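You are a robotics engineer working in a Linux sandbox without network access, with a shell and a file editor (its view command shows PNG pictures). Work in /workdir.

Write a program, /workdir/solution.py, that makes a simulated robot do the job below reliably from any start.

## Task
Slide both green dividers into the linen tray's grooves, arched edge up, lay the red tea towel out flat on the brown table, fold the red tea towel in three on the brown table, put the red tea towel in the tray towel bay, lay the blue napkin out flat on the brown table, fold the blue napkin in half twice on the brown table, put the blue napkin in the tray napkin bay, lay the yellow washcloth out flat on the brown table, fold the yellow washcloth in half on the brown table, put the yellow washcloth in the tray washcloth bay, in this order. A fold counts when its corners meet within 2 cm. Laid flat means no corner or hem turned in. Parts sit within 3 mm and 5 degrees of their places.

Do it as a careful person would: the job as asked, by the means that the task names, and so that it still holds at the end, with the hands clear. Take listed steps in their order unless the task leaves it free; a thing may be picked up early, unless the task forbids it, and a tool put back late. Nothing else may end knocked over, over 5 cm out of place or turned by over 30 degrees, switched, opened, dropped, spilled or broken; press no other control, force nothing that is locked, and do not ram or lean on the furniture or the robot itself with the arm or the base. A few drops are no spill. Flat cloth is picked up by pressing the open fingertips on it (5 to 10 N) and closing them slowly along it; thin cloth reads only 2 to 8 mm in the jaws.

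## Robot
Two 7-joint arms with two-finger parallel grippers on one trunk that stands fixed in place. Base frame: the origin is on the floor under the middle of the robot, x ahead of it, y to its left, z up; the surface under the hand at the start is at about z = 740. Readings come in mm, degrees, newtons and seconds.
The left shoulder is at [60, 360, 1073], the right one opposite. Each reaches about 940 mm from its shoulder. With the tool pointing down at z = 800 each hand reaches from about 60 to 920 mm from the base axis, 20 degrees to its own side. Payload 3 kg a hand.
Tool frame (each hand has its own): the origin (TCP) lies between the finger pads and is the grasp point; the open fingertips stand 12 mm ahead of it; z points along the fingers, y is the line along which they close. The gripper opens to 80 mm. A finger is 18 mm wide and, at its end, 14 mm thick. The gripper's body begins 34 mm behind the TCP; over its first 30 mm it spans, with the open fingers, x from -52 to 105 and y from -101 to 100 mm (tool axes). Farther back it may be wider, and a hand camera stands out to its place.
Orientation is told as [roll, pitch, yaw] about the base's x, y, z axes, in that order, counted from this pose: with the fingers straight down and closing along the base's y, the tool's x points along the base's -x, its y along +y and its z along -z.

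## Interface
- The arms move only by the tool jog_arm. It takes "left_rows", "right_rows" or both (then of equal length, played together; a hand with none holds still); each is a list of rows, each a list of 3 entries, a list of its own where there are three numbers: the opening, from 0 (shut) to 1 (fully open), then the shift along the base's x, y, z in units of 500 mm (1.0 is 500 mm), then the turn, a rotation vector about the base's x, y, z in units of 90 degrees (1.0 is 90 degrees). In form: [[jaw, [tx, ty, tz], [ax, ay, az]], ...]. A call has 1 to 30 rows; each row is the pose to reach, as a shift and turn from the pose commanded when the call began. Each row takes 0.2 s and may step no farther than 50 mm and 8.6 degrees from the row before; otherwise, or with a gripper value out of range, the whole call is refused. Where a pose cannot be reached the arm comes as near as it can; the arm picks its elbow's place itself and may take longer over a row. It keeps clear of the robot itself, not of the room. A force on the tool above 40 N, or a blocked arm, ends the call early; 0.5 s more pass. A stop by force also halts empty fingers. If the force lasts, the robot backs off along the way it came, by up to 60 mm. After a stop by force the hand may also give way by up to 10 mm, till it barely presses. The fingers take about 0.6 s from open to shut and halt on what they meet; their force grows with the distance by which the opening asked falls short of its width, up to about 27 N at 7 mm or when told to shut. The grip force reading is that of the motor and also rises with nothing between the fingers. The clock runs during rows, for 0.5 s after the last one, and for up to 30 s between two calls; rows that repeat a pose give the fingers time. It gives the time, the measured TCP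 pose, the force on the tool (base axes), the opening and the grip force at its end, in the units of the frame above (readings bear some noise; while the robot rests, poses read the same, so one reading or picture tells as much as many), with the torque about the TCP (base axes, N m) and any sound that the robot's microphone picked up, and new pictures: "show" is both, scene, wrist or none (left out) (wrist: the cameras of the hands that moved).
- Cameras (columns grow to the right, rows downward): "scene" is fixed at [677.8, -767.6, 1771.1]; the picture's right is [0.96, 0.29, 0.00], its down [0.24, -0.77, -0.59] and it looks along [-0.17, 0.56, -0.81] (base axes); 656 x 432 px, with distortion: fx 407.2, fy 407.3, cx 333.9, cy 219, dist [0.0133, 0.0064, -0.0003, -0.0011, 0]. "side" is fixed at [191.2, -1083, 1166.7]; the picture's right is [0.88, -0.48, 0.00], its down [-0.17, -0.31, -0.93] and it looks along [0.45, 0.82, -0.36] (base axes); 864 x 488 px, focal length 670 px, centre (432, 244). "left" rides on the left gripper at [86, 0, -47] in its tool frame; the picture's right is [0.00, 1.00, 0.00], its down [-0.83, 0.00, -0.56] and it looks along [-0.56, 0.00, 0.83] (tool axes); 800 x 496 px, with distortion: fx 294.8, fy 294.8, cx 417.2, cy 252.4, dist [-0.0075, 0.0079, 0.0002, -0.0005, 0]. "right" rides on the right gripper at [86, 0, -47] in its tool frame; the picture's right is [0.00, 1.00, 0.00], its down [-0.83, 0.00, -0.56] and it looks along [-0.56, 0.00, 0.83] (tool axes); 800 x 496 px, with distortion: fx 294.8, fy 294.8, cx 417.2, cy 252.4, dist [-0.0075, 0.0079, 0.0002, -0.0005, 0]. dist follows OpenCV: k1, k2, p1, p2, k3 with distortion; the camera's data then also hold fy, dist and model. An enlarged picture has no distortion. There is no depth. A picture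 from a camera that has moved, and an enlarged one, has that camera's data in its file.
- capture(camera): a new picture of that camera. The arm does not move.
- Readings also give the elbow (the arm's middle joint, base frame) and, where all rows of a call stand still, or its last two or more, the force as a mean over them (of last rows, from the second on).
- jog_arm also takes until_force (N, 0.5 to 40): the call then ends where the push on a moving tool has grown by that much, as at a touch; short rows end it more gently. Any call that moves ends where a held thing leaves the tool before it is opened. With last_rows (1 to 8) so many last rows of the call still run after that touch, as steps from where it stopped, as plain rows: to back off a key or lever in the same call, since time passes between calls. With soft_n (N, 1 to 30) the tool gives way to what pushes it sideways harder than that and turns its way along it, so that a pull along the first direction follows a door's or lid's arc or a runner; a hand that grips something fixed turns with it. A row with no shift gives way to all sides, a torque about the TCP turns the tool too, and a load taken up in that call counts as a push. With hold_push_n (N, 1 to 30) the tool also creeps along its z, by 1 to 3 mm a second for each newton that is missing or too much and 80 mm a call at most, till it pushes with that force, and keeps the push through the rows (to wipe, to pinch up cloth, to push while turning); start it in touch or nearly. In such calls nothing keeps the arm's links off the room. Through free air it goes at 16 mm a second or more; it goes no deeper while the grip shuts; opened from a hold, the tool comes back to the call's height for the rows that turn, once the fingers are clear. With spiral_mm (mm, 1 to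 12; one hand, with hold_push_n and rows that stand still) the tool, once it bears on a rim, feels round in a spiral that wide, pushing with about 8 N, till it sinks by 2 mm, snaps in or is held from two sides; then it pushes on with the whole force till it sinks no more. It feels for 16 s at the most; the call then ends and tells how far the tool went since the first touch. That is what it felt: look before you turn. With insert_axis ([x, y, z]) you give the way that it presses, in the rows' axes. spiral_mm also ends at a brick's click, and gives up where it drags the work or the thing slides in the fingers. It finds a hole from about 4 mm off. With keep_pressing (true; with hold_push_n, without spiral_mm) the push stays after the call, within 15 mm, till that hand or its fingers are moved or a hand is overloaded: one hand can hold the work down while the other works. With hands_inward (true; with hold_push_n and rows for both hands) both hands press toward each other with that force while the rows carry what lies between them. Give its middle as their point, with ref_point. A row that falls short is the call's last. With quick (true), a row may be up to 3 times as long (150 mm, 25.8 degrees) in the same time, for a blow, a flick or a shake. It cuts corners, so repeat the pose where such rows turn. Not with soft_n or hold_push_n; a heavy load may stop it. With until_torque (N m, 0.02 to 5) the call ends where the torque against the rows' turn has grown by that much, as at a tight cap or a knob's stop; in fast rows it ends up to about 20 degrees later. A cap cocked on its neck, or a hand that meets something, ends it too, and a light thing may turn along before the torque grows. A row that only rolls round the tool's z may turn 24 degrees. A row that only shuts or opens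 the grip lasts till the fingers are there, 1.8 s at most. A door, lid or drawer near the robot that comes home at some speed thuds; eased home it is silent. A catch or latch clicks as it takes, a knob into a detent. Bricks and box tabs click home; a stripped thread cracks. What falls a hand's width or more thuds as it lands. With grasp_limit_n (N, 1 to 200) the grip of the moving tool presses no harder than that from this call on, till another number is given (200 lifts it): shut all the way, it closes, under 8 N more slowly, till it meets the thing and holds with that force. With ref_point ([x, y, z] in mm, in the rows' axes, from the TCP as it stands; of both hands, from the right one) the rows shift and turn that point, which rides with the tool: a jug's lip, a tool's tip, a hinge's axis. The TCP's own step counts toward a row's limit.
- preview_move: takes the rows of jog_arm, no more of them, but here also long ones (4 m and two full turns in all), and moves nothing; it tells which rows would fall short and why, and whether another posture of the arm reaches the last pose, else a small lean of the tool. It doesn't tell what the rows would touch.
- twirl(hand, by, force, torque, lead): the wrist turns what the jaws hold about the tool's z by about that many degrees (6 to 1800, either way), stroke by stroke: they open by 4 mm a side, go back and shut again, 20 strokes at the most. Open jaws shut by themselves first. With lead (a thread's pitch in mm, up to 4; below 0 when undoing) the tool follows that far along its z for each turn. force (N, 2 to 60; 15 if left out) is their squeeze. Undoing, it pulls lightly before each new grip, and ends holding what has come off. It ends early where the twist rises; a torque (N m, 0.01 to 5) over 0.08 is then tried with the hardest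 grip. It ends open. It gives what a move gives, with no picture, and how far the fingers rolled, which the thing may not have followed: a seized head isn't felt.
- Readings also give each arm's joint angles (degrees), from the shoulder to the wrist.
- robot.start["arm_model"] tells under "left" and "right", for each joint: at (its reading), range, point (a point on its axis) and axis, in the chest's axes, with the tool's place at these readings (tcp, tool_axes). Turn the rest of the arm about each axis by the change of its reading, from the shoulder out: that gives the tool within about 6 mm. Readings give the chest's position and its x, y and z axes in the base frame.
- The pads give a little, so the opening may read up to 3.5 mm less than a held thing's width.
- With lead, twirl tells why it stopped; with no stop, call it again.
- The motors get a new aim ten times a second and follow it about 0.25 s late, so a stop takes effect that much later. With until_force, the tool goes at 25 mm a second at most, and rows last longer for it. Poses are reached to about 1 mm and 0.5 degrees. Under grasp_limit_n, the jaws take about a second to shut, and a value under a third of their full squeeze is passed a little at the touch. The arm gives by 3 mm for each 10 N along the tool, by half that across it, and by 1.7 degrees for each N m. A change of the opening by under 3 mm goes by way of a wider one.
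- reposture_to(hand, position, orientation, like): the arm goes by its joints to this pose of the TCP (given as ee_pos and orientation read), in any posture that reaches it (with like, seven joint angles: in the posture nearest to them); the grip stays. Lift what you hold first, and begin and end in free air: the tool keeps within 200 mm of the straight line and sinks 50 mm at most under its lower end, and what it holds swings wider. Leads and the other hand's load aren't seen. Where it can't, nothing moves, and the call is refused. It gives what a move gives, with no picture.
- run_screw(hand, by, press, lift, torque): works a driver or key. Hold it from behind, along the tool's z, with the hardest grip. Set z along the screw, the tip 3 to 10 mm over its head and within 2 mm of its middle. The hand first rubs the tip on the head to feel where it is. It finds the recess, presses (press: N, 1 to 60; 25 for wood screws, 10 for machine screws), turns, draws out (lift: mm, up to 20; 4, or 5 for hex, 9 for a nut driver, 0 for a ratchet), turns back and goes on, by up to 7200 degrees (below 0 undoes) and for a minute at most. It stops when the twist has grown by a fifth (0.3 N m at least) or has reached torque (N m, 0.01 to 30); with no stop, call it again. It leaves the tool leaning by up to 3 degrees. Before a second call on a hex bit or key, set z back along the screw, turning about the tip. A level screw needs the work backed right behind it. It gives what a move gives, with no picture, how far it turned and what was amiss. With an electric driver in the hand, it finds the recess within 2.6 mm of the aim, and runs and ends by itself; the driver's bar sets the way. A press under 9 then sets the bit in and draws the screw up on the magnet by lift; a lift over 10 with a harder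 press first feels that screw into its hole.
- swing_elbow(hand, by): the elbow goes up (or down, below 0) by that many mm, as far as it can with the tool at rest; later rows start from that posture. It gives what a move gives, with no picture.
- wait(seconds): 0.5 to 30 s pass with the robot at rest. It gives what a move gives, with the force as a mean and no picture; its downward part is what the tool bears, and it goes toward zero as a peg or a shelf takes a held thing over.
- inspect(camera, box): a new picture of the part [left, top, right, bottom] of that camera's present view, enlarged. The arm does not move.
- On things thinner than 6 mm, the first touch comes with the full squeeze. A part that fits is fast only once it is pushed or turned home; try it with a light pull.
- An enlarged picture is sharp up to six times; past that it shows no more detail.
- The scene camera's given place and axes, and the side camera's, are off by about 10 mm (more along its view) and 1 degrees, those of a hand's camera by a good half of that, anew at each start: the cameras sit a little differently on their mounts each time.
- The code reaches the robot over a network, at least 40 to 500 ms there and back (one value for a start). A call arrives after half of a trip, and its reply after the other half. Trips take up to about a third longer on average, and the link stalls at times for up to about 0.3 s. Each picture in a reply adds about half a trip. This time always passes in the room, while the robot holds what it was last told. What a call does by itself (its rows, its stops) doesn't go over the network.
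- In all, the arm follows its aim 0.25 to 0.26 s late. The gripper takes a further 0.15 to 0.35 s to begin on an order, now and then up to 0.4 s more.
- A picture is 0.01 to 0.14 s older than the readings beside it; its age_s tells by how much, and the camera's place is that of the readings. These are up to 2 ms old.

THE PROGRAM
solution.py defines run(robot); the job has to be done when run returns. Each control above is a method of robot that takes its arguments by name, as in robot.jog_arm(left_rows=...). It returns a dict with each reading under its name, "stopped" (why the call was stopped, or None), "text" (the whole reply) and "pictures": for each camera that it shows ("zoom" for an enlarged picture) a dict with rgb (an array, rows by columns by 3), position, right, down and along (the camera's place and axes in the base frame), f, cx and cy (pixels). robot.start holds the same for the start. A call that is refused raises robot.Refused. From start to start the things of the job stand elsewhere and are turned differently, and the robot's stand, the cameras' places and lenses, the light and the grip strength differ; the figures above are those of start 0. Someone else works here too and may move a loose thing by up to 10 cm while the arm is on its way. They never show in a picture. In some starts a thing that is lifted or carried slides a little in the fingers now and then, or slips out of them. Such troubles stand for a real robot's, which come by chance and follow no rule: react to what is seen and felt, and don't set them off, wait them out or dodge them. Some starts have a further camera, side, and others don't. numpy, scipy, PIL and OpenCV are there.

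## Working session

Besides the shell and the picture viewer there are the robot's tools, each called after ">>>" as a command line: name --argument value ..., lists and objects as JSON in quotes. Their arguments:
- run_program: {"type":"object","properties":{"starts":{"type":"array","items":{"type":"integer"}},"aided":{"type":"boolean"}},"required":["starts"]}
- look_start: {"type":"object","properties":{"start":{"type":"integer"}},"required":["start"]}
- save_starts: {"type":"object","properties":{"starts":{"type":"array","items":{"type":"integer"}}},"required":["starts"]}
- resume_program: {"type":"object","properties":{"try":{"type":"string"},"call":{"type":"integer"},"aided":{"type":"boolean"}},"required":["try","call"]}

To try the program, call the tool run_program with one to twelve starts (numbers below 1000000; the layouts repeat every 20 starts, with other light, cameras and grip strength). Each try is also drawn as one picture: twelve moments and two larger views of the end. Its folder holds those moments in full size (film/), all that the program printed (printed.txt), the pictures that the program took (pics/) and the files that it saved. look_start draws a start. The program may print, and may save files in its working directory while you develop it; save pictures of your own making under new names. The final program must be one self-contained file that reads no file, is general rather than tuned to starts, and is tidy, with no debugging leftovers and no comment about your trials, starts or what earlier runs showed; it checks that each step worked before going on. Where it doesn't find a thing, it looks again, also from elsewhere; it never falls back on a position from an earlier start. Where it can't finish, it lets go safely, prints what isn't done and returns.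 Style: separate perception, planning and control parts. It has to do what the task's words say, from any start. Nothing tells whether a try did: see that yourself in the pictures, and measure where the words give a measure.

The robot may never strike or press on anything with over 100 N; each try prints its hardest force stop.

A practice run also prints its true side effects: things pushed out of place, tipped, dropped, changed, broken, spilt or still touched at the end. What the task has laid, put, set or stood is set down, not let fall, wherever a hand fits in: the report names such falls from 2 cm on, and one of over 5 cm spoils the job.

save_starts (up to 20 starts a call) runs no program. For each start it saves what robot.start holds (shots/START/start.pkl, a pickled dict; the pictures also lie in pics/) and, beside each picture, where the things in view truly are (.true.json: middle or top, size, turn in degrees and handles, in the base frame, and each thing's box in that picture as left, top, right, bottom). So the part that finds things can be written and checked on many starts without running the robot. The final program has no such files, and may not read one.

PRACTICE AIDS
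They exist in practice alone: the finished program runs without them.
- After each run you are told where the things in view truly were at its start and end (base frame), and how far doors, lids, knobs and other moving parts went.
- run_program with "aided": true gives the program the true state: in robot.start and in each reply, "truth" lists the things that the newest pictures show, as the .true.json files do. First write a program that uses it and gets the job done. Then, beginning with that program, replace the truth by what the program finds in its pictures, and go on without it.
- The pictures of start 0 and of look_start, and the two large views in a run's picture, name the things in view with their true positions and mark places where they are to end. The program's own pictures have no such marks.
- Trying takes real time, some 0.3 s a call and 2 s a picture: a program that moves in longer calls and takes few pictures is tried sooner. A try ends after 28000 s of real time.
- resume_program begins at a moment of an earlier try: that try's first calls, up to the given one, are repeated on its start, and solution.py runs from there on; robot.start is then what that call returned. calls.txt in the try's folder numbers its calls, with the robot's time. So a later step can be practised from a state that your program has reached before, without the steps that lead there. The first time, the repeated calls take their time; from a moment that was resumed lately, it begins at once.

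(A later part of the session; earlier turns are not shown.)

```bash
cd /workdir; cat src/g_arms.py src/h_scene.py; cat dev/x9.py
```

```text
# ======================================================================================
# Control: the arms
# ======================================================================================

Step = namedtuple("Step", "at axes opening", defaults=(None, None, None))
FLYING_Z = NOMINAL_TABLE + 140


def between(a, b, share):
    change = Rotation.from_matrix(b.axes @ a.axes.T).as_rotvec()
    return Pose(a.at + share * (b.at - a.at),
                Rotation.from_rotvec(share * change).as_matrix() @ a.axes)


def raised(pose, by):
    return Pose(pose.at + by * UP, pose.axes)


class Arms:
    """Moves the hands through poses in the base frame and takes their pictures."""

    def __init__(self, robot):
        self.robot, self.reading = robot, robot.start
        self.aim = {hand: self.pose(hand) for hand in HANDS}
        self.opening = {hand: FULL_OPENING for hand in HANDS}
        self.mount = {hand: np.zeros(6) for hand in HANDS}

    def pose(self, hand):
        roll, pitch, yaw = self.reading[hand + "_orientation"]
        return Pose(vec(*self.reading[hand + "_ee_pos"]), tool(yaw, pitch, roll))

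    def width(self, hand):
        return self.reading[hand + "_gripper_width"]

    def force(self, hand):
        return vec(*self.reading[hand + "_contact_force"])

    @staticmethod
    def blend(hand, start, goal, share):
        """The pose part of the way, turning through the wrist's range and not past its stop."""
        spin = twist(hand, goal) - twist(hand, start)
        spin += easy_yaw(hand, goal.at) - easy_yaw(hand, start.at)
        pose = between(start, Pose(goal.at, turn(UP, -spin) @ goal.axes), share)
        return within_reach(hand, Pose(pose.at, turn(UP, share * spin) @ pose.axes))

    def rows(self, paths, step):
        """For each hand, a pose and an opening per row; the hands pass their steps together."""
        rows = {hand: [(self.aim[hand], self.opening[hand])] for hand in paths}
        for steps in zip(*paths.values()):
            legs, count = {}, 1
            for hand, (at, axes, opening) in zip(paths, (Step(*s) for s in steps)):
                start, before = rows[hand][-1]
                goal = Pose(start.at if at is None else at, start.axes if axes is None else axes)
                way = [self.blend(hand, start, goal, share) for share in np.linspace(0, 1, 21)]
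                for a, b in zip(way, way[1:]):
                    count = max(count, math.ceil(20 * size(b.at - a.at) / step),
                                math.ceil(20 * angle_of(b.axes @ a.axes.T) / 8.3))
                legs[hand] = (start, goal, before if opening is None else opening)
            for hand, (start, goal, opening) in legs.items():
                for k in range(1, count + 1):
                    pose, last = self.blend(hand, start, goal, k / count), rows[hand][-1][0]
                    parts = math.ceil(size(pose.at - last.at) / 49.5)
                    rows[hand].append((pose if parts < 2 else between(last, pose, 1 / parts), opening))
        return {hand: hand_rows[1:] for hand, hand_rows in rows.items()}

    def orders(self, rows):
        """The rows as the robot takes them: shifts and turns from the present aim."""
        return {hand + "_rows": [
            [opening / FULL_OPENING, ((pose.at - self.aim[hand].at) / 500).tolist(),
             (Rotation.from_matrix(pose.axes @ self.aim[hand].axes.T).as_rotvec(True) / 90).tolist()]
            for pose, opening in hand_rows] for hand, hand_rows in rows.items()}

    def can_move(self, paths):
        """Asks the robot whether it would get through these steps."""
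        rows = {hand: r[::-math.ceil(len(r) / 30)][::-1] for hand, r in self.rows(paths, 48).items()}
        try:
            return "fall short" not in self.robot.preview_move(**self.orders(rows))["text"]
        except self.robot.Refused:
            return True

    def move(self, paths, step=48, hold=0, **options):
        """Runs each hand's list of steps; False if the robot ended the move early."""
        rows = {hand: r + r[-1:] * hold for hand, r in self.rows(paths, step).items()}
        for first in range(0, max(map(len, rows.values())), 30):
            part = {hand: r[first:first + 30] for hand, r in rows.items()}
            orders = self.orders(part)
            for hand in rows:
                self.aim[hand], self.opening[hand] = part[hand][-1]
            self.reading = self.robot.jog_arm(**orders, **options)
            yielding = "hold_push_n" in options or "soft_n" in options
            astray = any(size(self.pose(hand).at - self.aim[hand].at) > 9 for hand in rows)
            failed = bool(self.reading["stopped"]) or astray and not yielding
            if failed:
                break
        for hand in rows:
            # Rows count from the commanded pose, which the robot does not tell: estimate it.
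            self.aim[hand] = between(self.aim[hand], self.pose(hand), 1 if failed or yielding else 0.6)
        return not failed

    def fly(self, hand, pose):
        """Takes a hand through free air by its joints, so that its elbow stays up and off the wall."""
        pose, start = within_reach(hand, pose), self.robot.start
        if size(self.aim[hand].at - pose.at) < 8 and angle_of(self.aim[hand].axes @ pose.axes.T) < 3:
            return True
        if self.aim[hand].at[2] < FLYING_Z - 20:
            self.rise([hand], FLYING_Z - self.aim[hand].at[2])
        posture = upright_posture(start["arm_model"][hand], vec(*start["chest position"]), hand, pose)
        angles = Rotation.from_matrix(pose.axes @ tool().T).as_euler("xyz", degrees=True)
        try:
            self.reading = self.robot.reposture_to(hand=hand, position=pose.at.tolist(),
                                                   orientation=angles.tolist(), like=posture.tolist())
        except self.robot.Refused:
            return False
        self.aim[hand] = self.pose(hand)
        return size(self.aim[hand].at - pose.at) < 10

    def go(self, hand, pose=None, opening=None, **options):
        return self.move({hand: [Step(*(pose or (None, None)), opening)]}, **options)

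    def rise(self, hands, by, **options):
        return self.move({hand: [raised(self.aim[hand], by)] for hand in hands}, **options)

    def settle(self, hand, pose, within=0.8):
        """Repeats an order till the hand stands where it is wanted."""
        for _ in range(4):
            now = self.pose(hand)
            if size(now.at - pose.at) < within and angle_of(now.axes @ pose.axes.T) < 0.4 * within:
                break
            self.go(hand, pose, hold=1)

    def push_down(self, hand, force, rows, **options):
        """Lets the hand sink till it bears on something with this force."""
        return self.go(hand, hold=rows, hold_push_n=force, insert_axis=[0, 0, -1], **options)

    def picture(self, hand, box=None):
        reply = (self.robot.inspect(camera=hand, box=box) if box
                 else self.robot.capture(camera=hand))
        return next(iter(reply["pictures"].values()))

    def view(self, hand, zoom=None):
        """The hand camera's present view; with zoom, the half width of a box about its middle."""
        box = None
        if zoom:
            camera = self.robot.start["pictures"][hand]
            x, y, half = camera["cx"], camera["cy"], zoom * camera["f"]
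            bottom = min(y + 0.62 * half, y + 0.37 * camera["f"])
            box = [int(x - half), max(int(bottom - 1.24 * half), 0), int(x + half), int(bottom)]
        return View(self.picture(hand, box), self.mount[hand])

    def view_from(self, hand, pose, zoom=None):
        self.fly(hand, pose)
        self.go(hand, pose, FULL_OPENING, hold=1)
        return self.view(hand, zoom)


# ======================================================================================
# Control: looking round
# ======================================================================================

HOME = {"left": Pose(vec(380, 430, 1080), tool()), "right": Pose(vec(380, -430, 1080), tool())}
SURVEY_AT = {"left": vec(540, 250, NOMINAL_TABLE), "right": vec(600, -400, NOMINAL_TABLE)}
SURVEY_VIEWS = ((330, -45, 30), (330, -35, 0), (330, 35, 0), (330, 45, 30), (450, 0, 25))


class Scene:
    """What has been measured of the table and the tray."""

    def __init__(self, arms):
        self.arms = arms
        self.table_z = self.near_x = self.wall_y = self.tray = self.rest_at = self.rest_y = None
        self.first_views = {}

    def survey(self):
        """Calibrates both hand cameras on their halves of the table, and measures the table."""
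        pictures = {hand: [] for hand in HANDS}
        for shift in (0, -60):
            for height, yaw, pitch in SURVEY_VIEWS:
                self.arms.move({hand: [viewpoint(SURVEY_AT[hand] + (shift, 0, 0), height, sign * yaw, pitch)]
                                for hand, sign in zip(HANDS, (-1, 1))}, hold=2, show="wrist")
                for hand in HANDS:
                    pictures[hand].append(self.arms.reading["pictures"].get(hand)
                                          or self.arms.picture(hand))
            results = {hand: calibrate(pictures[hand], SURVEY_AT[hand]) for hand in HANDS}
            if all(mount is not None for mount, _ in results.values()):
                break
        else:
            raise Unfinished("the hand cameras found too little to calibrate on")
        for hand in HANDS:
            self.arms.mount[hand] = results[hand][0]
            self.first_views[hand] = View(pictures[hand][-1], results[hand][0])
        view = self.first_views["left"]
        self.table_z = table_height(results["left"][1])
        self.near_x = table_edge(view, self.table_z, 0, (180, 420), (-100, 500))
        self.wall_y = table_edge(view, self.table_z, 1, (500, 780), (self.near_x + 20, self.near_x + 400))
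        self.find_tray(self.first_views["right"])

    def find_tray(self, view=None):
        """Searches the right half of the table for the tray, from several places if need be."""
        rim_z = self.table_z + TRAY_RIM
        for shift in ((0, 0), (0, -120), (-100, 0), (0, 140)):
            if view is None:
                pose = overhead("right", SURVEY_AT["right"] + (*shift, 0), 450, 0, 25)
                view = self.arms.view_from("right", pose)
            tray = fit_tray(view, rim_z, search_tray(view, rim_z))
            if tray and self.tray:
                self.tray = Tray(tray.middle, tray.angle + 180 * (tray.along @ self.tray.along < 0))
            elif tray:
                self.tray = orient_tray(view, self.table_z + TRAY_FLOOR, tray)
            if tray:
                return
            view = None
        raise Unfinished("the tray was not found")

    def view_tray(self, spot_of, height, zoom):
        """A view from above a spot of the tray, on which the tray's pose is measured anew."""
        rim_z = self.table_z + TRAY_RIM
        for _ in range(3):
            facing = 180 + (self.tray.angle + 90) % 180 - 90
            pose = overhead("right", lifted(spot_of(self.tray), rim_z), height, facing)
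            view = self.arms.view_from("right", pose, zoom)
            tray = fit_tray(view, rim_z, self.tray)
            if tray:
                self.tray = tray
                return view
            self.find_tray()
        raise Unfinished("the tray could not be measured")

def wide(arms,hands,tag,box=(167,168,667,478),px=(600,372)):
    for h in hands:
        p=SPY[0].r.inspect(camera=h,box=list(box))['pictures']['zoom']
        cv2.imwrite(f'f{SPY[0].n:03d}_{tag}_{h[0]}.jpg',cv2.resize(p['rgb'][:,:,::-1],px,interpolation=cv2.INTER_AREA))
def near(arms,hands,tag): wide(arms,hands,tag,(247,200,587,410))
def close_look(arms,o,tag,hands=HANDS):
    lo,hi=o.points[:,1].min(),o.points[:,1].max()
    P={'left':viewpoint(vec(o.centre[0],hi-15,742),150,-90,-12),'right':viewpoint(vec(o.centre[0],lo+15,742),150,90,-12)}
    if P['left'].at[1]>480: P['left']=viewpoint(vec(o.centre[0],hi-15,742),170,-90,5)
    for h in hands:
        if arms.fly(h,P[h]):
            arms.go(h,P[h],80,hold=1); p=arms.picture(h,[237,140,597,340])
            cv2.imwrite(f'c{SPY[0].n:03d}_{tag}_{h[0]}.jpg',cv2.resize(p['rgb'][:,:,::-1],(720,400),interpolation=cv2.INTER_AREA))
def desc(o):
    f=Frame(o); return ' '.join('%d'%s for s in f.sides)+' c%d b%d'%(f.cut.max(),f.bulge)
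SPLIT={}
_move=Arms.move
def _split(s,paths,step=48,hold=0,**k):
    if 'hold_push_n' in k and SPLIT.get('tag') and sys._getframe(1).f_code.co_name=='pinch' and SPLIT['cuts']:
        share=SPLIT['cuts'].pop(0); n=len(next(iter(paths.values()))); first=SPLIT.pop('first',0)
        m=4*first+2*int(share*(n-4*first)/2)
        _move(s,{h:p[:m] for h,p in paths.items()},step,2 if not share else 0,**k)
        log('NOTE mid',SPLIT['tag'],[(s.width(h),round(s.force(h)[2],1),round(float(s.pose(h).axes[:,0]@s.reading[h+'_ft_torque']),2),round(s.pose(h).at[2]-740,1)) for h in paths])
        near(s,[h for h in paths if h in SPLIT['hands']],SPLIT['tag']+'_%d'%len(SPLIT['cuts'])); return False
    return _move(s,paths,step,hold,**k)
Arms.move=_split
def watch(tag,cuts=(0.5,),hands=HANDS): SPLIT.update(tag=tag,cuts=list(cuts),hands=hands,first=1)
TN=dict(H=Nip(46,54,.5,9,0),A=Nip(46,54,0,9,2.5),B=Nip(32,40,0,9,2.5),C=Nip(60,68,.25,9,2),D=Nip(46,54,.5,9,2.5),E=Nip(46,54,0,9,0),F=Nip(46,49,1,9,2.5),G=Nip(46,54,0,9,4))
def stack_grips(L,c,o,nip):
    frame,deeper=Frame(o,c.handle),nip.bite-BITE
    if frame.sides[2]>200: options=plan_pairs(end_pinches(o,*frame.tips[1:3],deeper),L.z)
    else:
        g=plan_grip('right',middle_pinch(o,*frame.tips[1:3],deeper),L.z,vec(-1,-1)); options=[{'right':g}] if g else []
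    return next(filter(L.hands.hover,options),None),frame.sides[1::2].mean()
def trial(L,c,o,name,full):
    arms,H,nip=L.arms,L.hands,TN[name]; g,depth=stack_grips(L,c,o,nip); tag=c.colour[0]+name
    if not g: return log('NOTE noreach')
    watch(tag); ok=H.pinch(c,g,nip,c.folds[-1].layers); SPLIT.clear(); LAST['tag']=tag
    if not ok: return log('NOTE T',tag,'missed')
    w=[arms.width(h) for h in g]; near(arms,list(g),tag+'_shut'); at=middle_of(g)+vec(nip.drift*nip.opening,0); hang=depth-nip.bite
    way=lambda *pts:in_step(*(carried(g,vec(x,at[1]),L.z+z,0,H.TAUT*(z>20)) for x,z in pts))
    arms.move(way((at[0],24),(at[0]-0.25*hang,0.62*hang)),step=26,hold=1); 
    end=max(L.scene.near_x+45,330)+hang
    if full: arms.move(way((at[0]-0.6*hang,hang+30)),step=26,hold=3)
    wide(arms,list(g),tag+'_up'); log('NOTE T',tag,w,[arms.width(h) for h in g])
    if full: arms.move(way(*drawing_path(L.scene.near_x,hang,hang-42,end),(end,14)),step=22)
    else: arms.move(way((at[0]-8,28),(at[0]+4,14)),step=20)
    H.let_go(g,(nip.bite-10,0),22)
def instrument(L,limit):
    arms,H=L.arms,L.hands; Linen.PATIENCE=limit
    def mark(what,hands):
        who=sys._getframe(1).f_code.co_name
        if who=='lay_in' or who=='drape' and LAST.get('two'):
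            wide(arms,list(hands),who[:3]+what); log('NOTE',who,what,[arms.width(h) for h in hands])
    H.mark=mark
    def bay(o,s,c):
        log('NOTE BAY',c.colour,o and desc(o),s.scene.tray.middle,round(s.scene.tray.angle,1))
        if o:
            im=o.plan.rgb[:,:,::-1].copy(); truth(c,'bay'); pickle.dump((cv2.imencode('.png',im)[1],o.plan.origin,s.scene.tray.middle,s.scene.tray.angle),open(f'bay{SPY[0].n:03d}{c.colour[0]}.pkl','wb'))
            im=cv2.resize(im[70:330,30:370],None,fx=1.5,fy=1.5,interpolation=cv2.INTER_CUBIC); cv2.putText(im,desc(o)+' '+LAST.get('var',''),(5,380),0,.7,(255,255,255),2); cv2.imwrite(f'b{SPY[0].n:03d}{c.colour[0]}.jpg',im)
    wrap(ClothHands,'look_in_bay',bay)
    def folded(r,s,c,o,f): LAST['tag']='F%d'%f.layers
    wrap(Linen,'make_fold',folded)
    wrap(Linen,'fold',lambda r,s,c,o,f: log('NOTE FOLD',c.colour,f.layers,bool(r),desc(LAST['o']),'t=%d'%arms.reading['t']))
    wrap(Linen,'flatten',lambda r,s,c,**k: log('NOTE FLAT',c.colour,desc(r),'t=%d'%arms.reading['t']))
    wrap(Linen,'stow',lambda r,s,c,o: log('NOTE STOW',c.colour,r,LAST.get('var'),'t=%d'%arms.reading['t']))
NV=[(12,0),(8,10),(0,18),(14,0),(6,16),(10,6)]
def EXP(robot,key):
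    arms,scene=quick_scene(robot); L=Linen(arms,scene); instrument(L,LIMIT); H=L.hands; T,N,W=CLOTHS
    now=lambda: arms.reading['t']; k=key
    order=(T,N) if key%12 in (0,2,4,8,10) else (N,T)
    for c in order:
        for attempt in range(9):
            o=L.flatten(c,shake=attempt>0); LAST['two']=False
            if c is T: o=L.fold(c,o,c.folds[0]); names='ADHBGCEF'*3; names=names[k%8*3%8:][:8]
            else:
                s,peel=NV[k%6]; log('NOTE VAR',s,peel); names='ADHEB'*2; names=names[k%5:][:3]
                o=L.fold(c,o,c.folds[0]._replace(share=.5+s/580))
                if o:
                    LAST['two']=True; watch('m%d_%d'%(s,peel),(0,.5),['right'])
                    o=L.fold(c,o,c.folds[1]._replace(nip=PLIES_NIP._replace(peel=peel))); SPLIT.clear(); close_look(arms,LAST['o'],'b%d_%d'%(s,peel)+'YN'[not o])
            k+=1
            for name in names:
                if not o or now()>LIMIT-40: break
                trial(L,c,o,name,c is N); o=H.look(c); ok=is_folded(o,c.folds[-1]); log('NOTE R',ok,desc(o))
                if c is N: close_look(arms,o,'b'+name,['right'])
                f=Frame(o)
                if not ok and (f.cut.max()>22 or abs(f.sides-c.folds[-1].extent[::-1]*2).max()>25): o=None
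            if o:
                LAST['var']='ADH'[k%3]; NIPS[c.name]=TN[LAST['var']]
                if L.stow(c,o): L.waiting.remove(c); break
NIPS={}; LIMIT=860
_nip=Cloth.nip
Cloth.nip=property(lambda c: NIPS.get(c.name) or _nip.__get__(c))
```

```bash
cd /workdir; for s in 1 2 3 5 7 8 9 10 11; do echo "== $s"; ls runs/022_start$s | grep -E '^(f|c|b)[0-9]' | tr '\n' ' '; echo; done; python3 dev/ev.py 022 3 5 | cut -c1-220 | head -120
```

```text
== 1
c167_b8_10N_l.jpg c170_b8_10N_r.jpg f152_m8_10_1_r.jpg f153_m8_10_0_r.jpg f156_drahang_l.jpg f156_drahang_r.jpg f157_dralaid_l.jpg f157_dralaid_r.jpg 
== 2
b335r.jpg f205_rE_0_l.jpg f205_rE_0_r.jpg f207_rE_shut_l.jpg f207_rE_shut_r.jpg f208_rE_up_l.jpg f208_rE_up_r.jpg f220_rF_0_l.jpg f220_rF_0_r.jpg f222_rF_shut_l.jpg f222_rF_shut_r.jpg f223_rF_up_l.jpg f223_rF_up_r.jpg f235_rA_0_l.jpg f235_rA_0_r.jpg f236_rA_shut_l.jpg f236_rA_shut_r.jpg f237_rA_up_l.jpg f237_rA_up_r.jpg f249_rD_0_l.jpg f249_rD_0_r.jpg f251_rD_shut_l.jpg f251_rD_shut_r.jpg f252_rD_up_l.jpg f252_rD_up_r.jpg f264_rH_0_l.jpg f264_rH_0_r.jpg f265_rH_shut_l.jpg f265_rH_shut_r.jpg f266_rH_up_l.jpg f266_rH_up_r.jpg f278_rB_0_l.jpg f278_rB_0_r.jpg f279_rB_shut_l.jpg f279_rB_shut_r.jpg f280_rB_up_l.jpg f280_rB_up_r.jpg f292_rG_0_l.jpg f292_rG_0_r.jpg f294_rG_shut_l.jpg f294_rG_shut_r.jpg f295_rG_up_l.jpg f295_rG_up_r.jpg f307_rC_0_l.jpg f307_rC_0_r.jpg f308_rC_shut_l.jpg f308_rC_shut_r.jpg f309_rC_up_l.jpg f309_rC_up_r.jpg f326_layhang_l.jpg f326_layhang_r.jpg f328_laydown_l.jpg f328_laydown_r.jpg 
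== 3
c242_b14_0Y_l.jpg c245_b14_0Y_r.jpg c263_bE_r.jpg c281_bB_r.jpg f227_m14_0_1_r.jpg f228_m14_0_0_r.jpg f231_drahang_l.jpg f231_drahang_r.jpg f232_dralaid_l.jpg f232_dralaid_r.jpg f249_bE_0_r.jpg f250_bE_shut_r.jpg f252_bE_up_r.jpg f267_bB_0_r.jpg f268_bB_shut_r.jpg f270_bB_up_r.jpg 
== 5
c202_b10_6Y_l.jpg c205_b10_6Y_r.jpg c225_bA_r.jpg c243_bD_r.jpg f187_m10_6_1_r.jpg f188_m10_6_0_r.jpg f191_drahang_l.jpg f191_drahang_r.jpg f192_dralaid_l.jpg f192_dralaid_r.jpg f209_bA_0_r.jpg f212_bA_shut_r.jpg f214_bA_up_r.jpg f229_bD_0_r.jpg f230_bD_shut_r.jpg f232_bD_up_r.jpg 
== 7
c326_b0_18N_l.jpg c329_b0_18N_r.jpg f314_m0_18_1_r.jpg f315_m0_18_0_r.jpg 
== 8
f193_rA_0_l.jpg f193_rA_0_r.jpg f194_rA_shut_l.jpg f194_rA_shut_r.jpg f195_rA_up_l.jpg f195_rA_up_r.jpg f207_rD_0_l.jpg f207_rD_0_r.jpg f208_rD_shut_l.jpg f208_rD_shut_r.jpg f209_rD_up_l.jpg f209_rD_up_r.jpg f221_rH_0_l.jpg f221_rH_0_r.jpg f222_rH_shut_l.jpg f222_rH_shut_r.jpg f223_rH_up_l.jpg f223_rH_up_r.jpg f235_rB_0_l.jpg f235_rB_0_r.jpg f237_rB_shut_l.jpg f237_rB_shut_r.jpg f238_rB_up_l.jpg f238_rB_up_r.jpg 
== 9
c174_b14_0N_l.jpg c177_b14_0N_r.jpg f159_m14_0_1_r.jpg f160_m14_0_0_r.jpg f163_drahang_l.jpg f163_drahang_r.jpg f164_dralaid_l.jpg f164_dralaid_r.jpg 
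== 10
f194_rE_0_l.jpg f194_rE_0_r.jpg f195_rE_shut_l.jpg f195_rE_shut_r.jpg f196_rE_up_l.jpg f196_rE_up_r.jpg f208_rF_0_l.jpg f208_rF_0_r.jpg f209_rF_shut_l.jpg f209_rF_shut_r.jpg f210_rF_up_l.jpg f210_rF_up_r.jpg f222_rA_0_l.jpg f222_rA_0_r.jpg f223_rA_shut_l.jpg f223_rA_shut_r.jpg f224_rA_up_l.jpg f224_rA_up_r.jpg f236_rD_0_l.jpg f236_rD_0_r.jpg f237_rD_shut_l.jpg f237_rD_shut_r.jpg f238_rD_up_l.jpg f238_rD_up_r.jpg f250_rH_0_l.jpg f250_rH_0_r.jpg f252_rH_shut_l.jpg f252_rH_shut_r.jpg f253_rH_up_l.jpg f253_rH_up_r.jpg f265_rB_0_l.jpg f265_rB_0_r.jpg f266_rB_shut_l.jpg f266_rB_shut_r.jpg f267_rB_up_l.jpg f267_rB_up_r.jpg 
== 11
c239_b10_6N_l.jpg c242_b10_6N_r.jpg f224_m10_6_1_r.jpg f225_m10_6_0_r.jpg f228_drahang_l.jpg f228_drahang_r.jpg f229_dralaid_l.jpg f229_dralaid_r.jpg 
3: r20 sh b29 T y41 sh b48 S b87 S b102 {FLAT 292 290 297 288 c6 b8 t=477} {VAR 14 0} F[2.4,2.3] b53 {FOLD 2 Y 145 302 148 293 c13 b12 t=533} F[2.1,3.0] b27 {FOLD 4 Y 152 152 146 149 c8 b8 t=590} trial {T bE [3.2] [2.8]}
5: r20 sh b39 T y42 sh b53 S b67 S b101 {FLAT 287 291 294 291 c3 b4 t=367} {VAR 10 6} F[2.0,2.2] b52 {FOLD 2 Y 146 297 146 297 c3 b4 t=414} F[3.5,3.6] b28 {FOLD 4 Y 150 156 148 149 c7 b6 t=471} ![210] ![211] trial {T bA 
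```

```bash
cd /workdir; R=runs/022_start; python3 dev/sheet.py v/a.png 4 480 ${R}3/f227* ${R}3/f228* ${R}3/f231_drahang_r* ${R}3/f232_dralaid_r* ${R}5/f187* ${R}5/f188* ${R}5/f191_drahang_r* ${R}5/f192_dralaid_r* ${R}1/f152* ${R}1/f153* ${R}1/f156_drahang_r* ${R}1/f157_dralaid_r* ${R}9/f159* ${R}9/f160* ${R}9/f163_drahang_r* ${R}9/f164_dralaid_r* ${R}11/f224* ${R}11/f225* ${R}11/f228_drahang_r* ${R}11/f229_dralaid_r*; cat dev/sheet.py; grep -h "NOTE mid" ${R}{3,5,1,9,11,7}/log.txt | grep ' m'
```

```text
20
import sys,glob,cv2,numpy as np,os
# sheet.py out cols width patterns...
out,cols,w=sys.argv[1],int(sys.argv[2]),int(sys.argv[3]); fs=[f for p in sys.argv[4:] for f in sorted(glob.glob(p))]
ims=[]
for f in fs:
    im=cv2.imread(f); im=cv2.resize(im,(w,int(im.shape[0]*w/im.shape[1])),interpolation=cv2.INTER_AREA)
    lab=os.path.basename(os.path.dirname(f)).split('start')[-1]+' '+os.path.basename(f)[:-4]
    cv2.putText(im,lab,(3,14),0,0.45,(0,0,0),3); cv2.putText(im,lab,(3,14),0,0.45,(255,255,255),1); ims.append(im)
H=max(i.shape[0] for i in ims); ims=[np.pad(i,((0,H-i.shape[0]),(0,0),(0,0))) for i in ims]
while len(ims)%cols: ims.append(ims[0]*0)
cv2.imwrite(out,np.vstack([np.hstack(ims[i:i+cols]) for i in range(0,len(ims),cols)])); print(len(fs))
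NOTE mid m14_0 [(43.8, np.float64(7.2), 0.05, np.float64(15.4)), (44.1, np.float64(7.0), -0.07, np.float64(15.2))]
NOTE mid m14_0 [(23.3, np.float64(7.9), 0.1, np.float64(15.3)), (23.8, np.float64(7.2), -0.05, np.float64(15.2))]
NOTE mid bE [(30.0, np.float64(8.7), -0.17, np.float64(14.3))]
NOTE mid bB [(23.8, np.float64(9.8), 0.07, np.float64(13.8))]
NOTE mid m10_6 [(43.5, np.float64(8.8), 0.08, np.float64(15.2)), (44.4, np.float64(6.8), -0.05, np.float64(15.6))]
NOTE mid m10_6 [(21.9, np.float64(7.5), 0.14, np.float64(15.2)), (21.8, np.float64(6.3), 0.02, np.float64(15.4))]
NOTE mid bA [(29.3, np.float64(8.9), 0.12, np.float64(13.8))]
NOTE mid bD [(29.5, np.float64(9.8), 0.07, np.float64(13.7))]
NOTE mid m8_10 [(43.9, np.float64(8.7), 0.09, np.float64(15.2)), (44.3, np.float64(7.4), -0.17, np.float64(14.9))]
NOTE mid m8_10 [(23.1, np.float64(8.2), 0.12, np.float64(15.3)), (22.9, np.float64(10.7), -0.11, np.float64(14.8))]
NOTE mid m14_0 [(44.0, np.float64(7.8), 0.08, np.float64(15.0)), (43.9, np.float64(7.1), 0.0, np.float64(15.4))]
NOTE mid m14_0 [(23.5, np.float64(6.3), 0.06, np.float64(15.2)), (22.9, np.float64(7.0), -0.06, np.float64(15.9))]
NOTE mid m10_6 [(43.8, np.float64(6.5), 0.0, np.float64(15.1)), (44.0, np.float64(7.2), -0.03, np.float64(15.1))]
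NOTE mid m10_6 [(22.4, np.float64(9.4), 0.01, np.float64(15.2)), (26.8, np.float64(7.5), -0.08, np.float64(15.1))]
NOTE mid m0_18 [(43.3, np.float64(8.0), 0.07, np.float64(15.1)), (43.6, np.float64(7.1), -0.21, np.float64(14.0))]
NOTE mid m0_18 [(22.4, np.float64(6.3), -0.04, np.float64(15.4)), (21.9, np.float64(7.1), -0.09, np.float64(13.8))]
```

View /workdir/v/a.png

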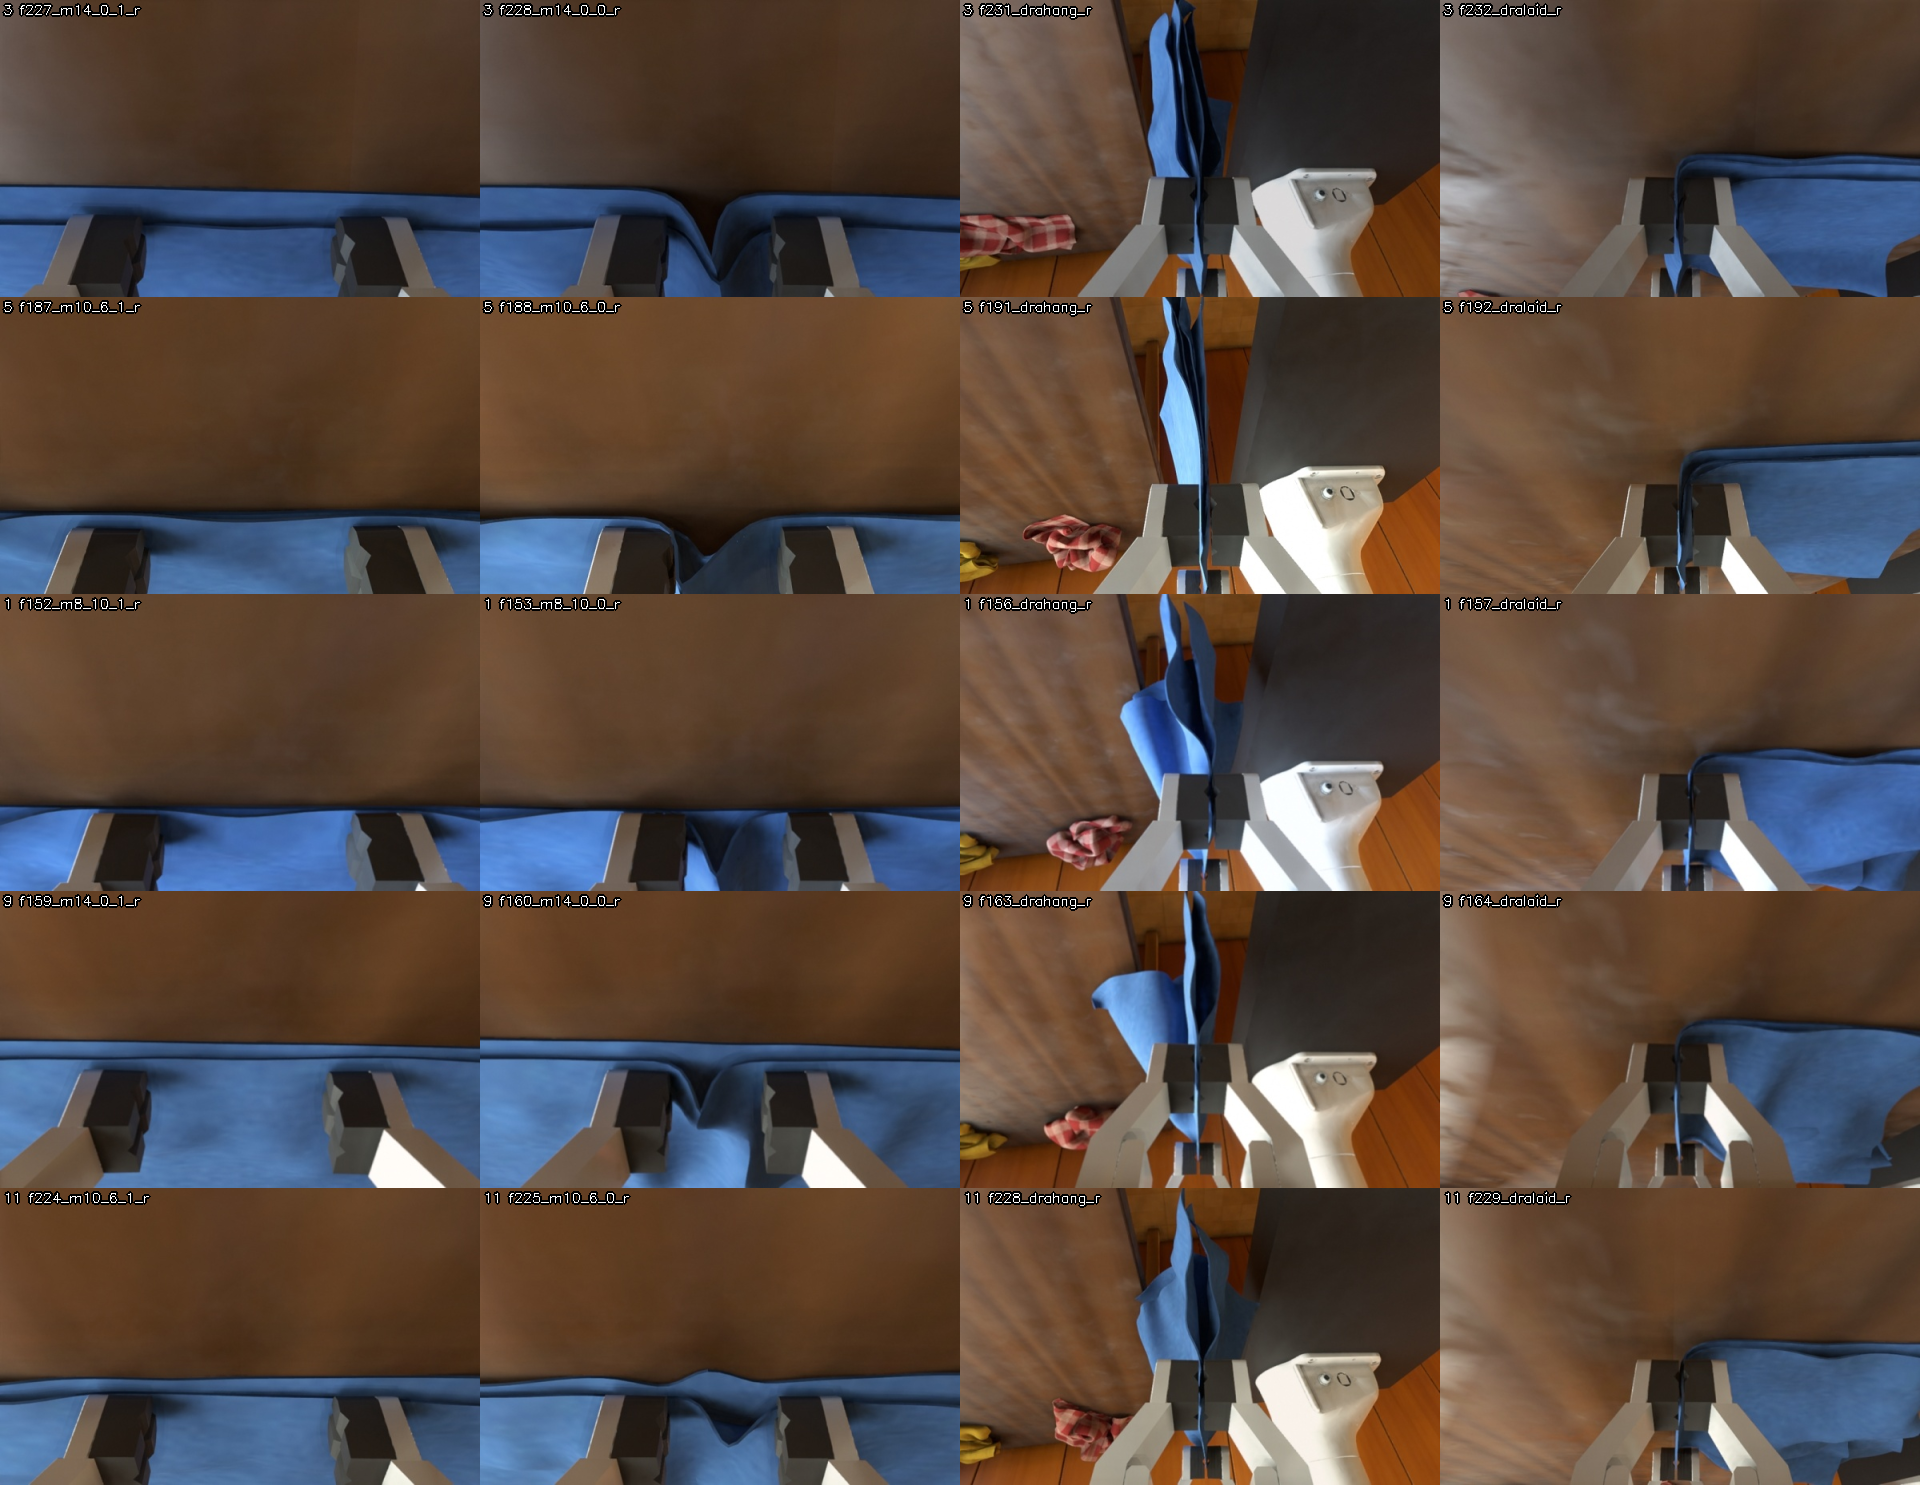

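```bash
cd /workdir; R=runs/022_start; python3 dev/sheet.py v/a.png 4 480 ${R}5/f209* ${R}5/f212* ${R}5/f214* ${R}5/c225* ${R}5/f229* ${R}5/f230* ${R}5/f232* ${R}5/c243* ${R}3/f249* ${R}3/f250* ${R}3/f252* ${R}3/c263* ${R}3/f267* ${R}3/f268* ${R}3/f270* ${R}3/c281* ${R}3/c242* ${R}3/c245* ${R}5/c202* ${R}5/c205*; grep -h "NOTE T\|NOTE R" ${R}{3,5}/log.txt
```

```text
20
NOTE T bE [3.2] [2.8]
NOTE R False 162 166 134 155 c11 b11
NOTE T bB [2.0] [2.0]
NOTE R False 129 191 111 196 c12 b13
NOTE T bA [3.2] [3.2]
NOTE R True 153 154 146 142 c7 b7
NOTE T bD [2.9] [2.7]
NOTE R False 150 172 144 145 c5 b5
```

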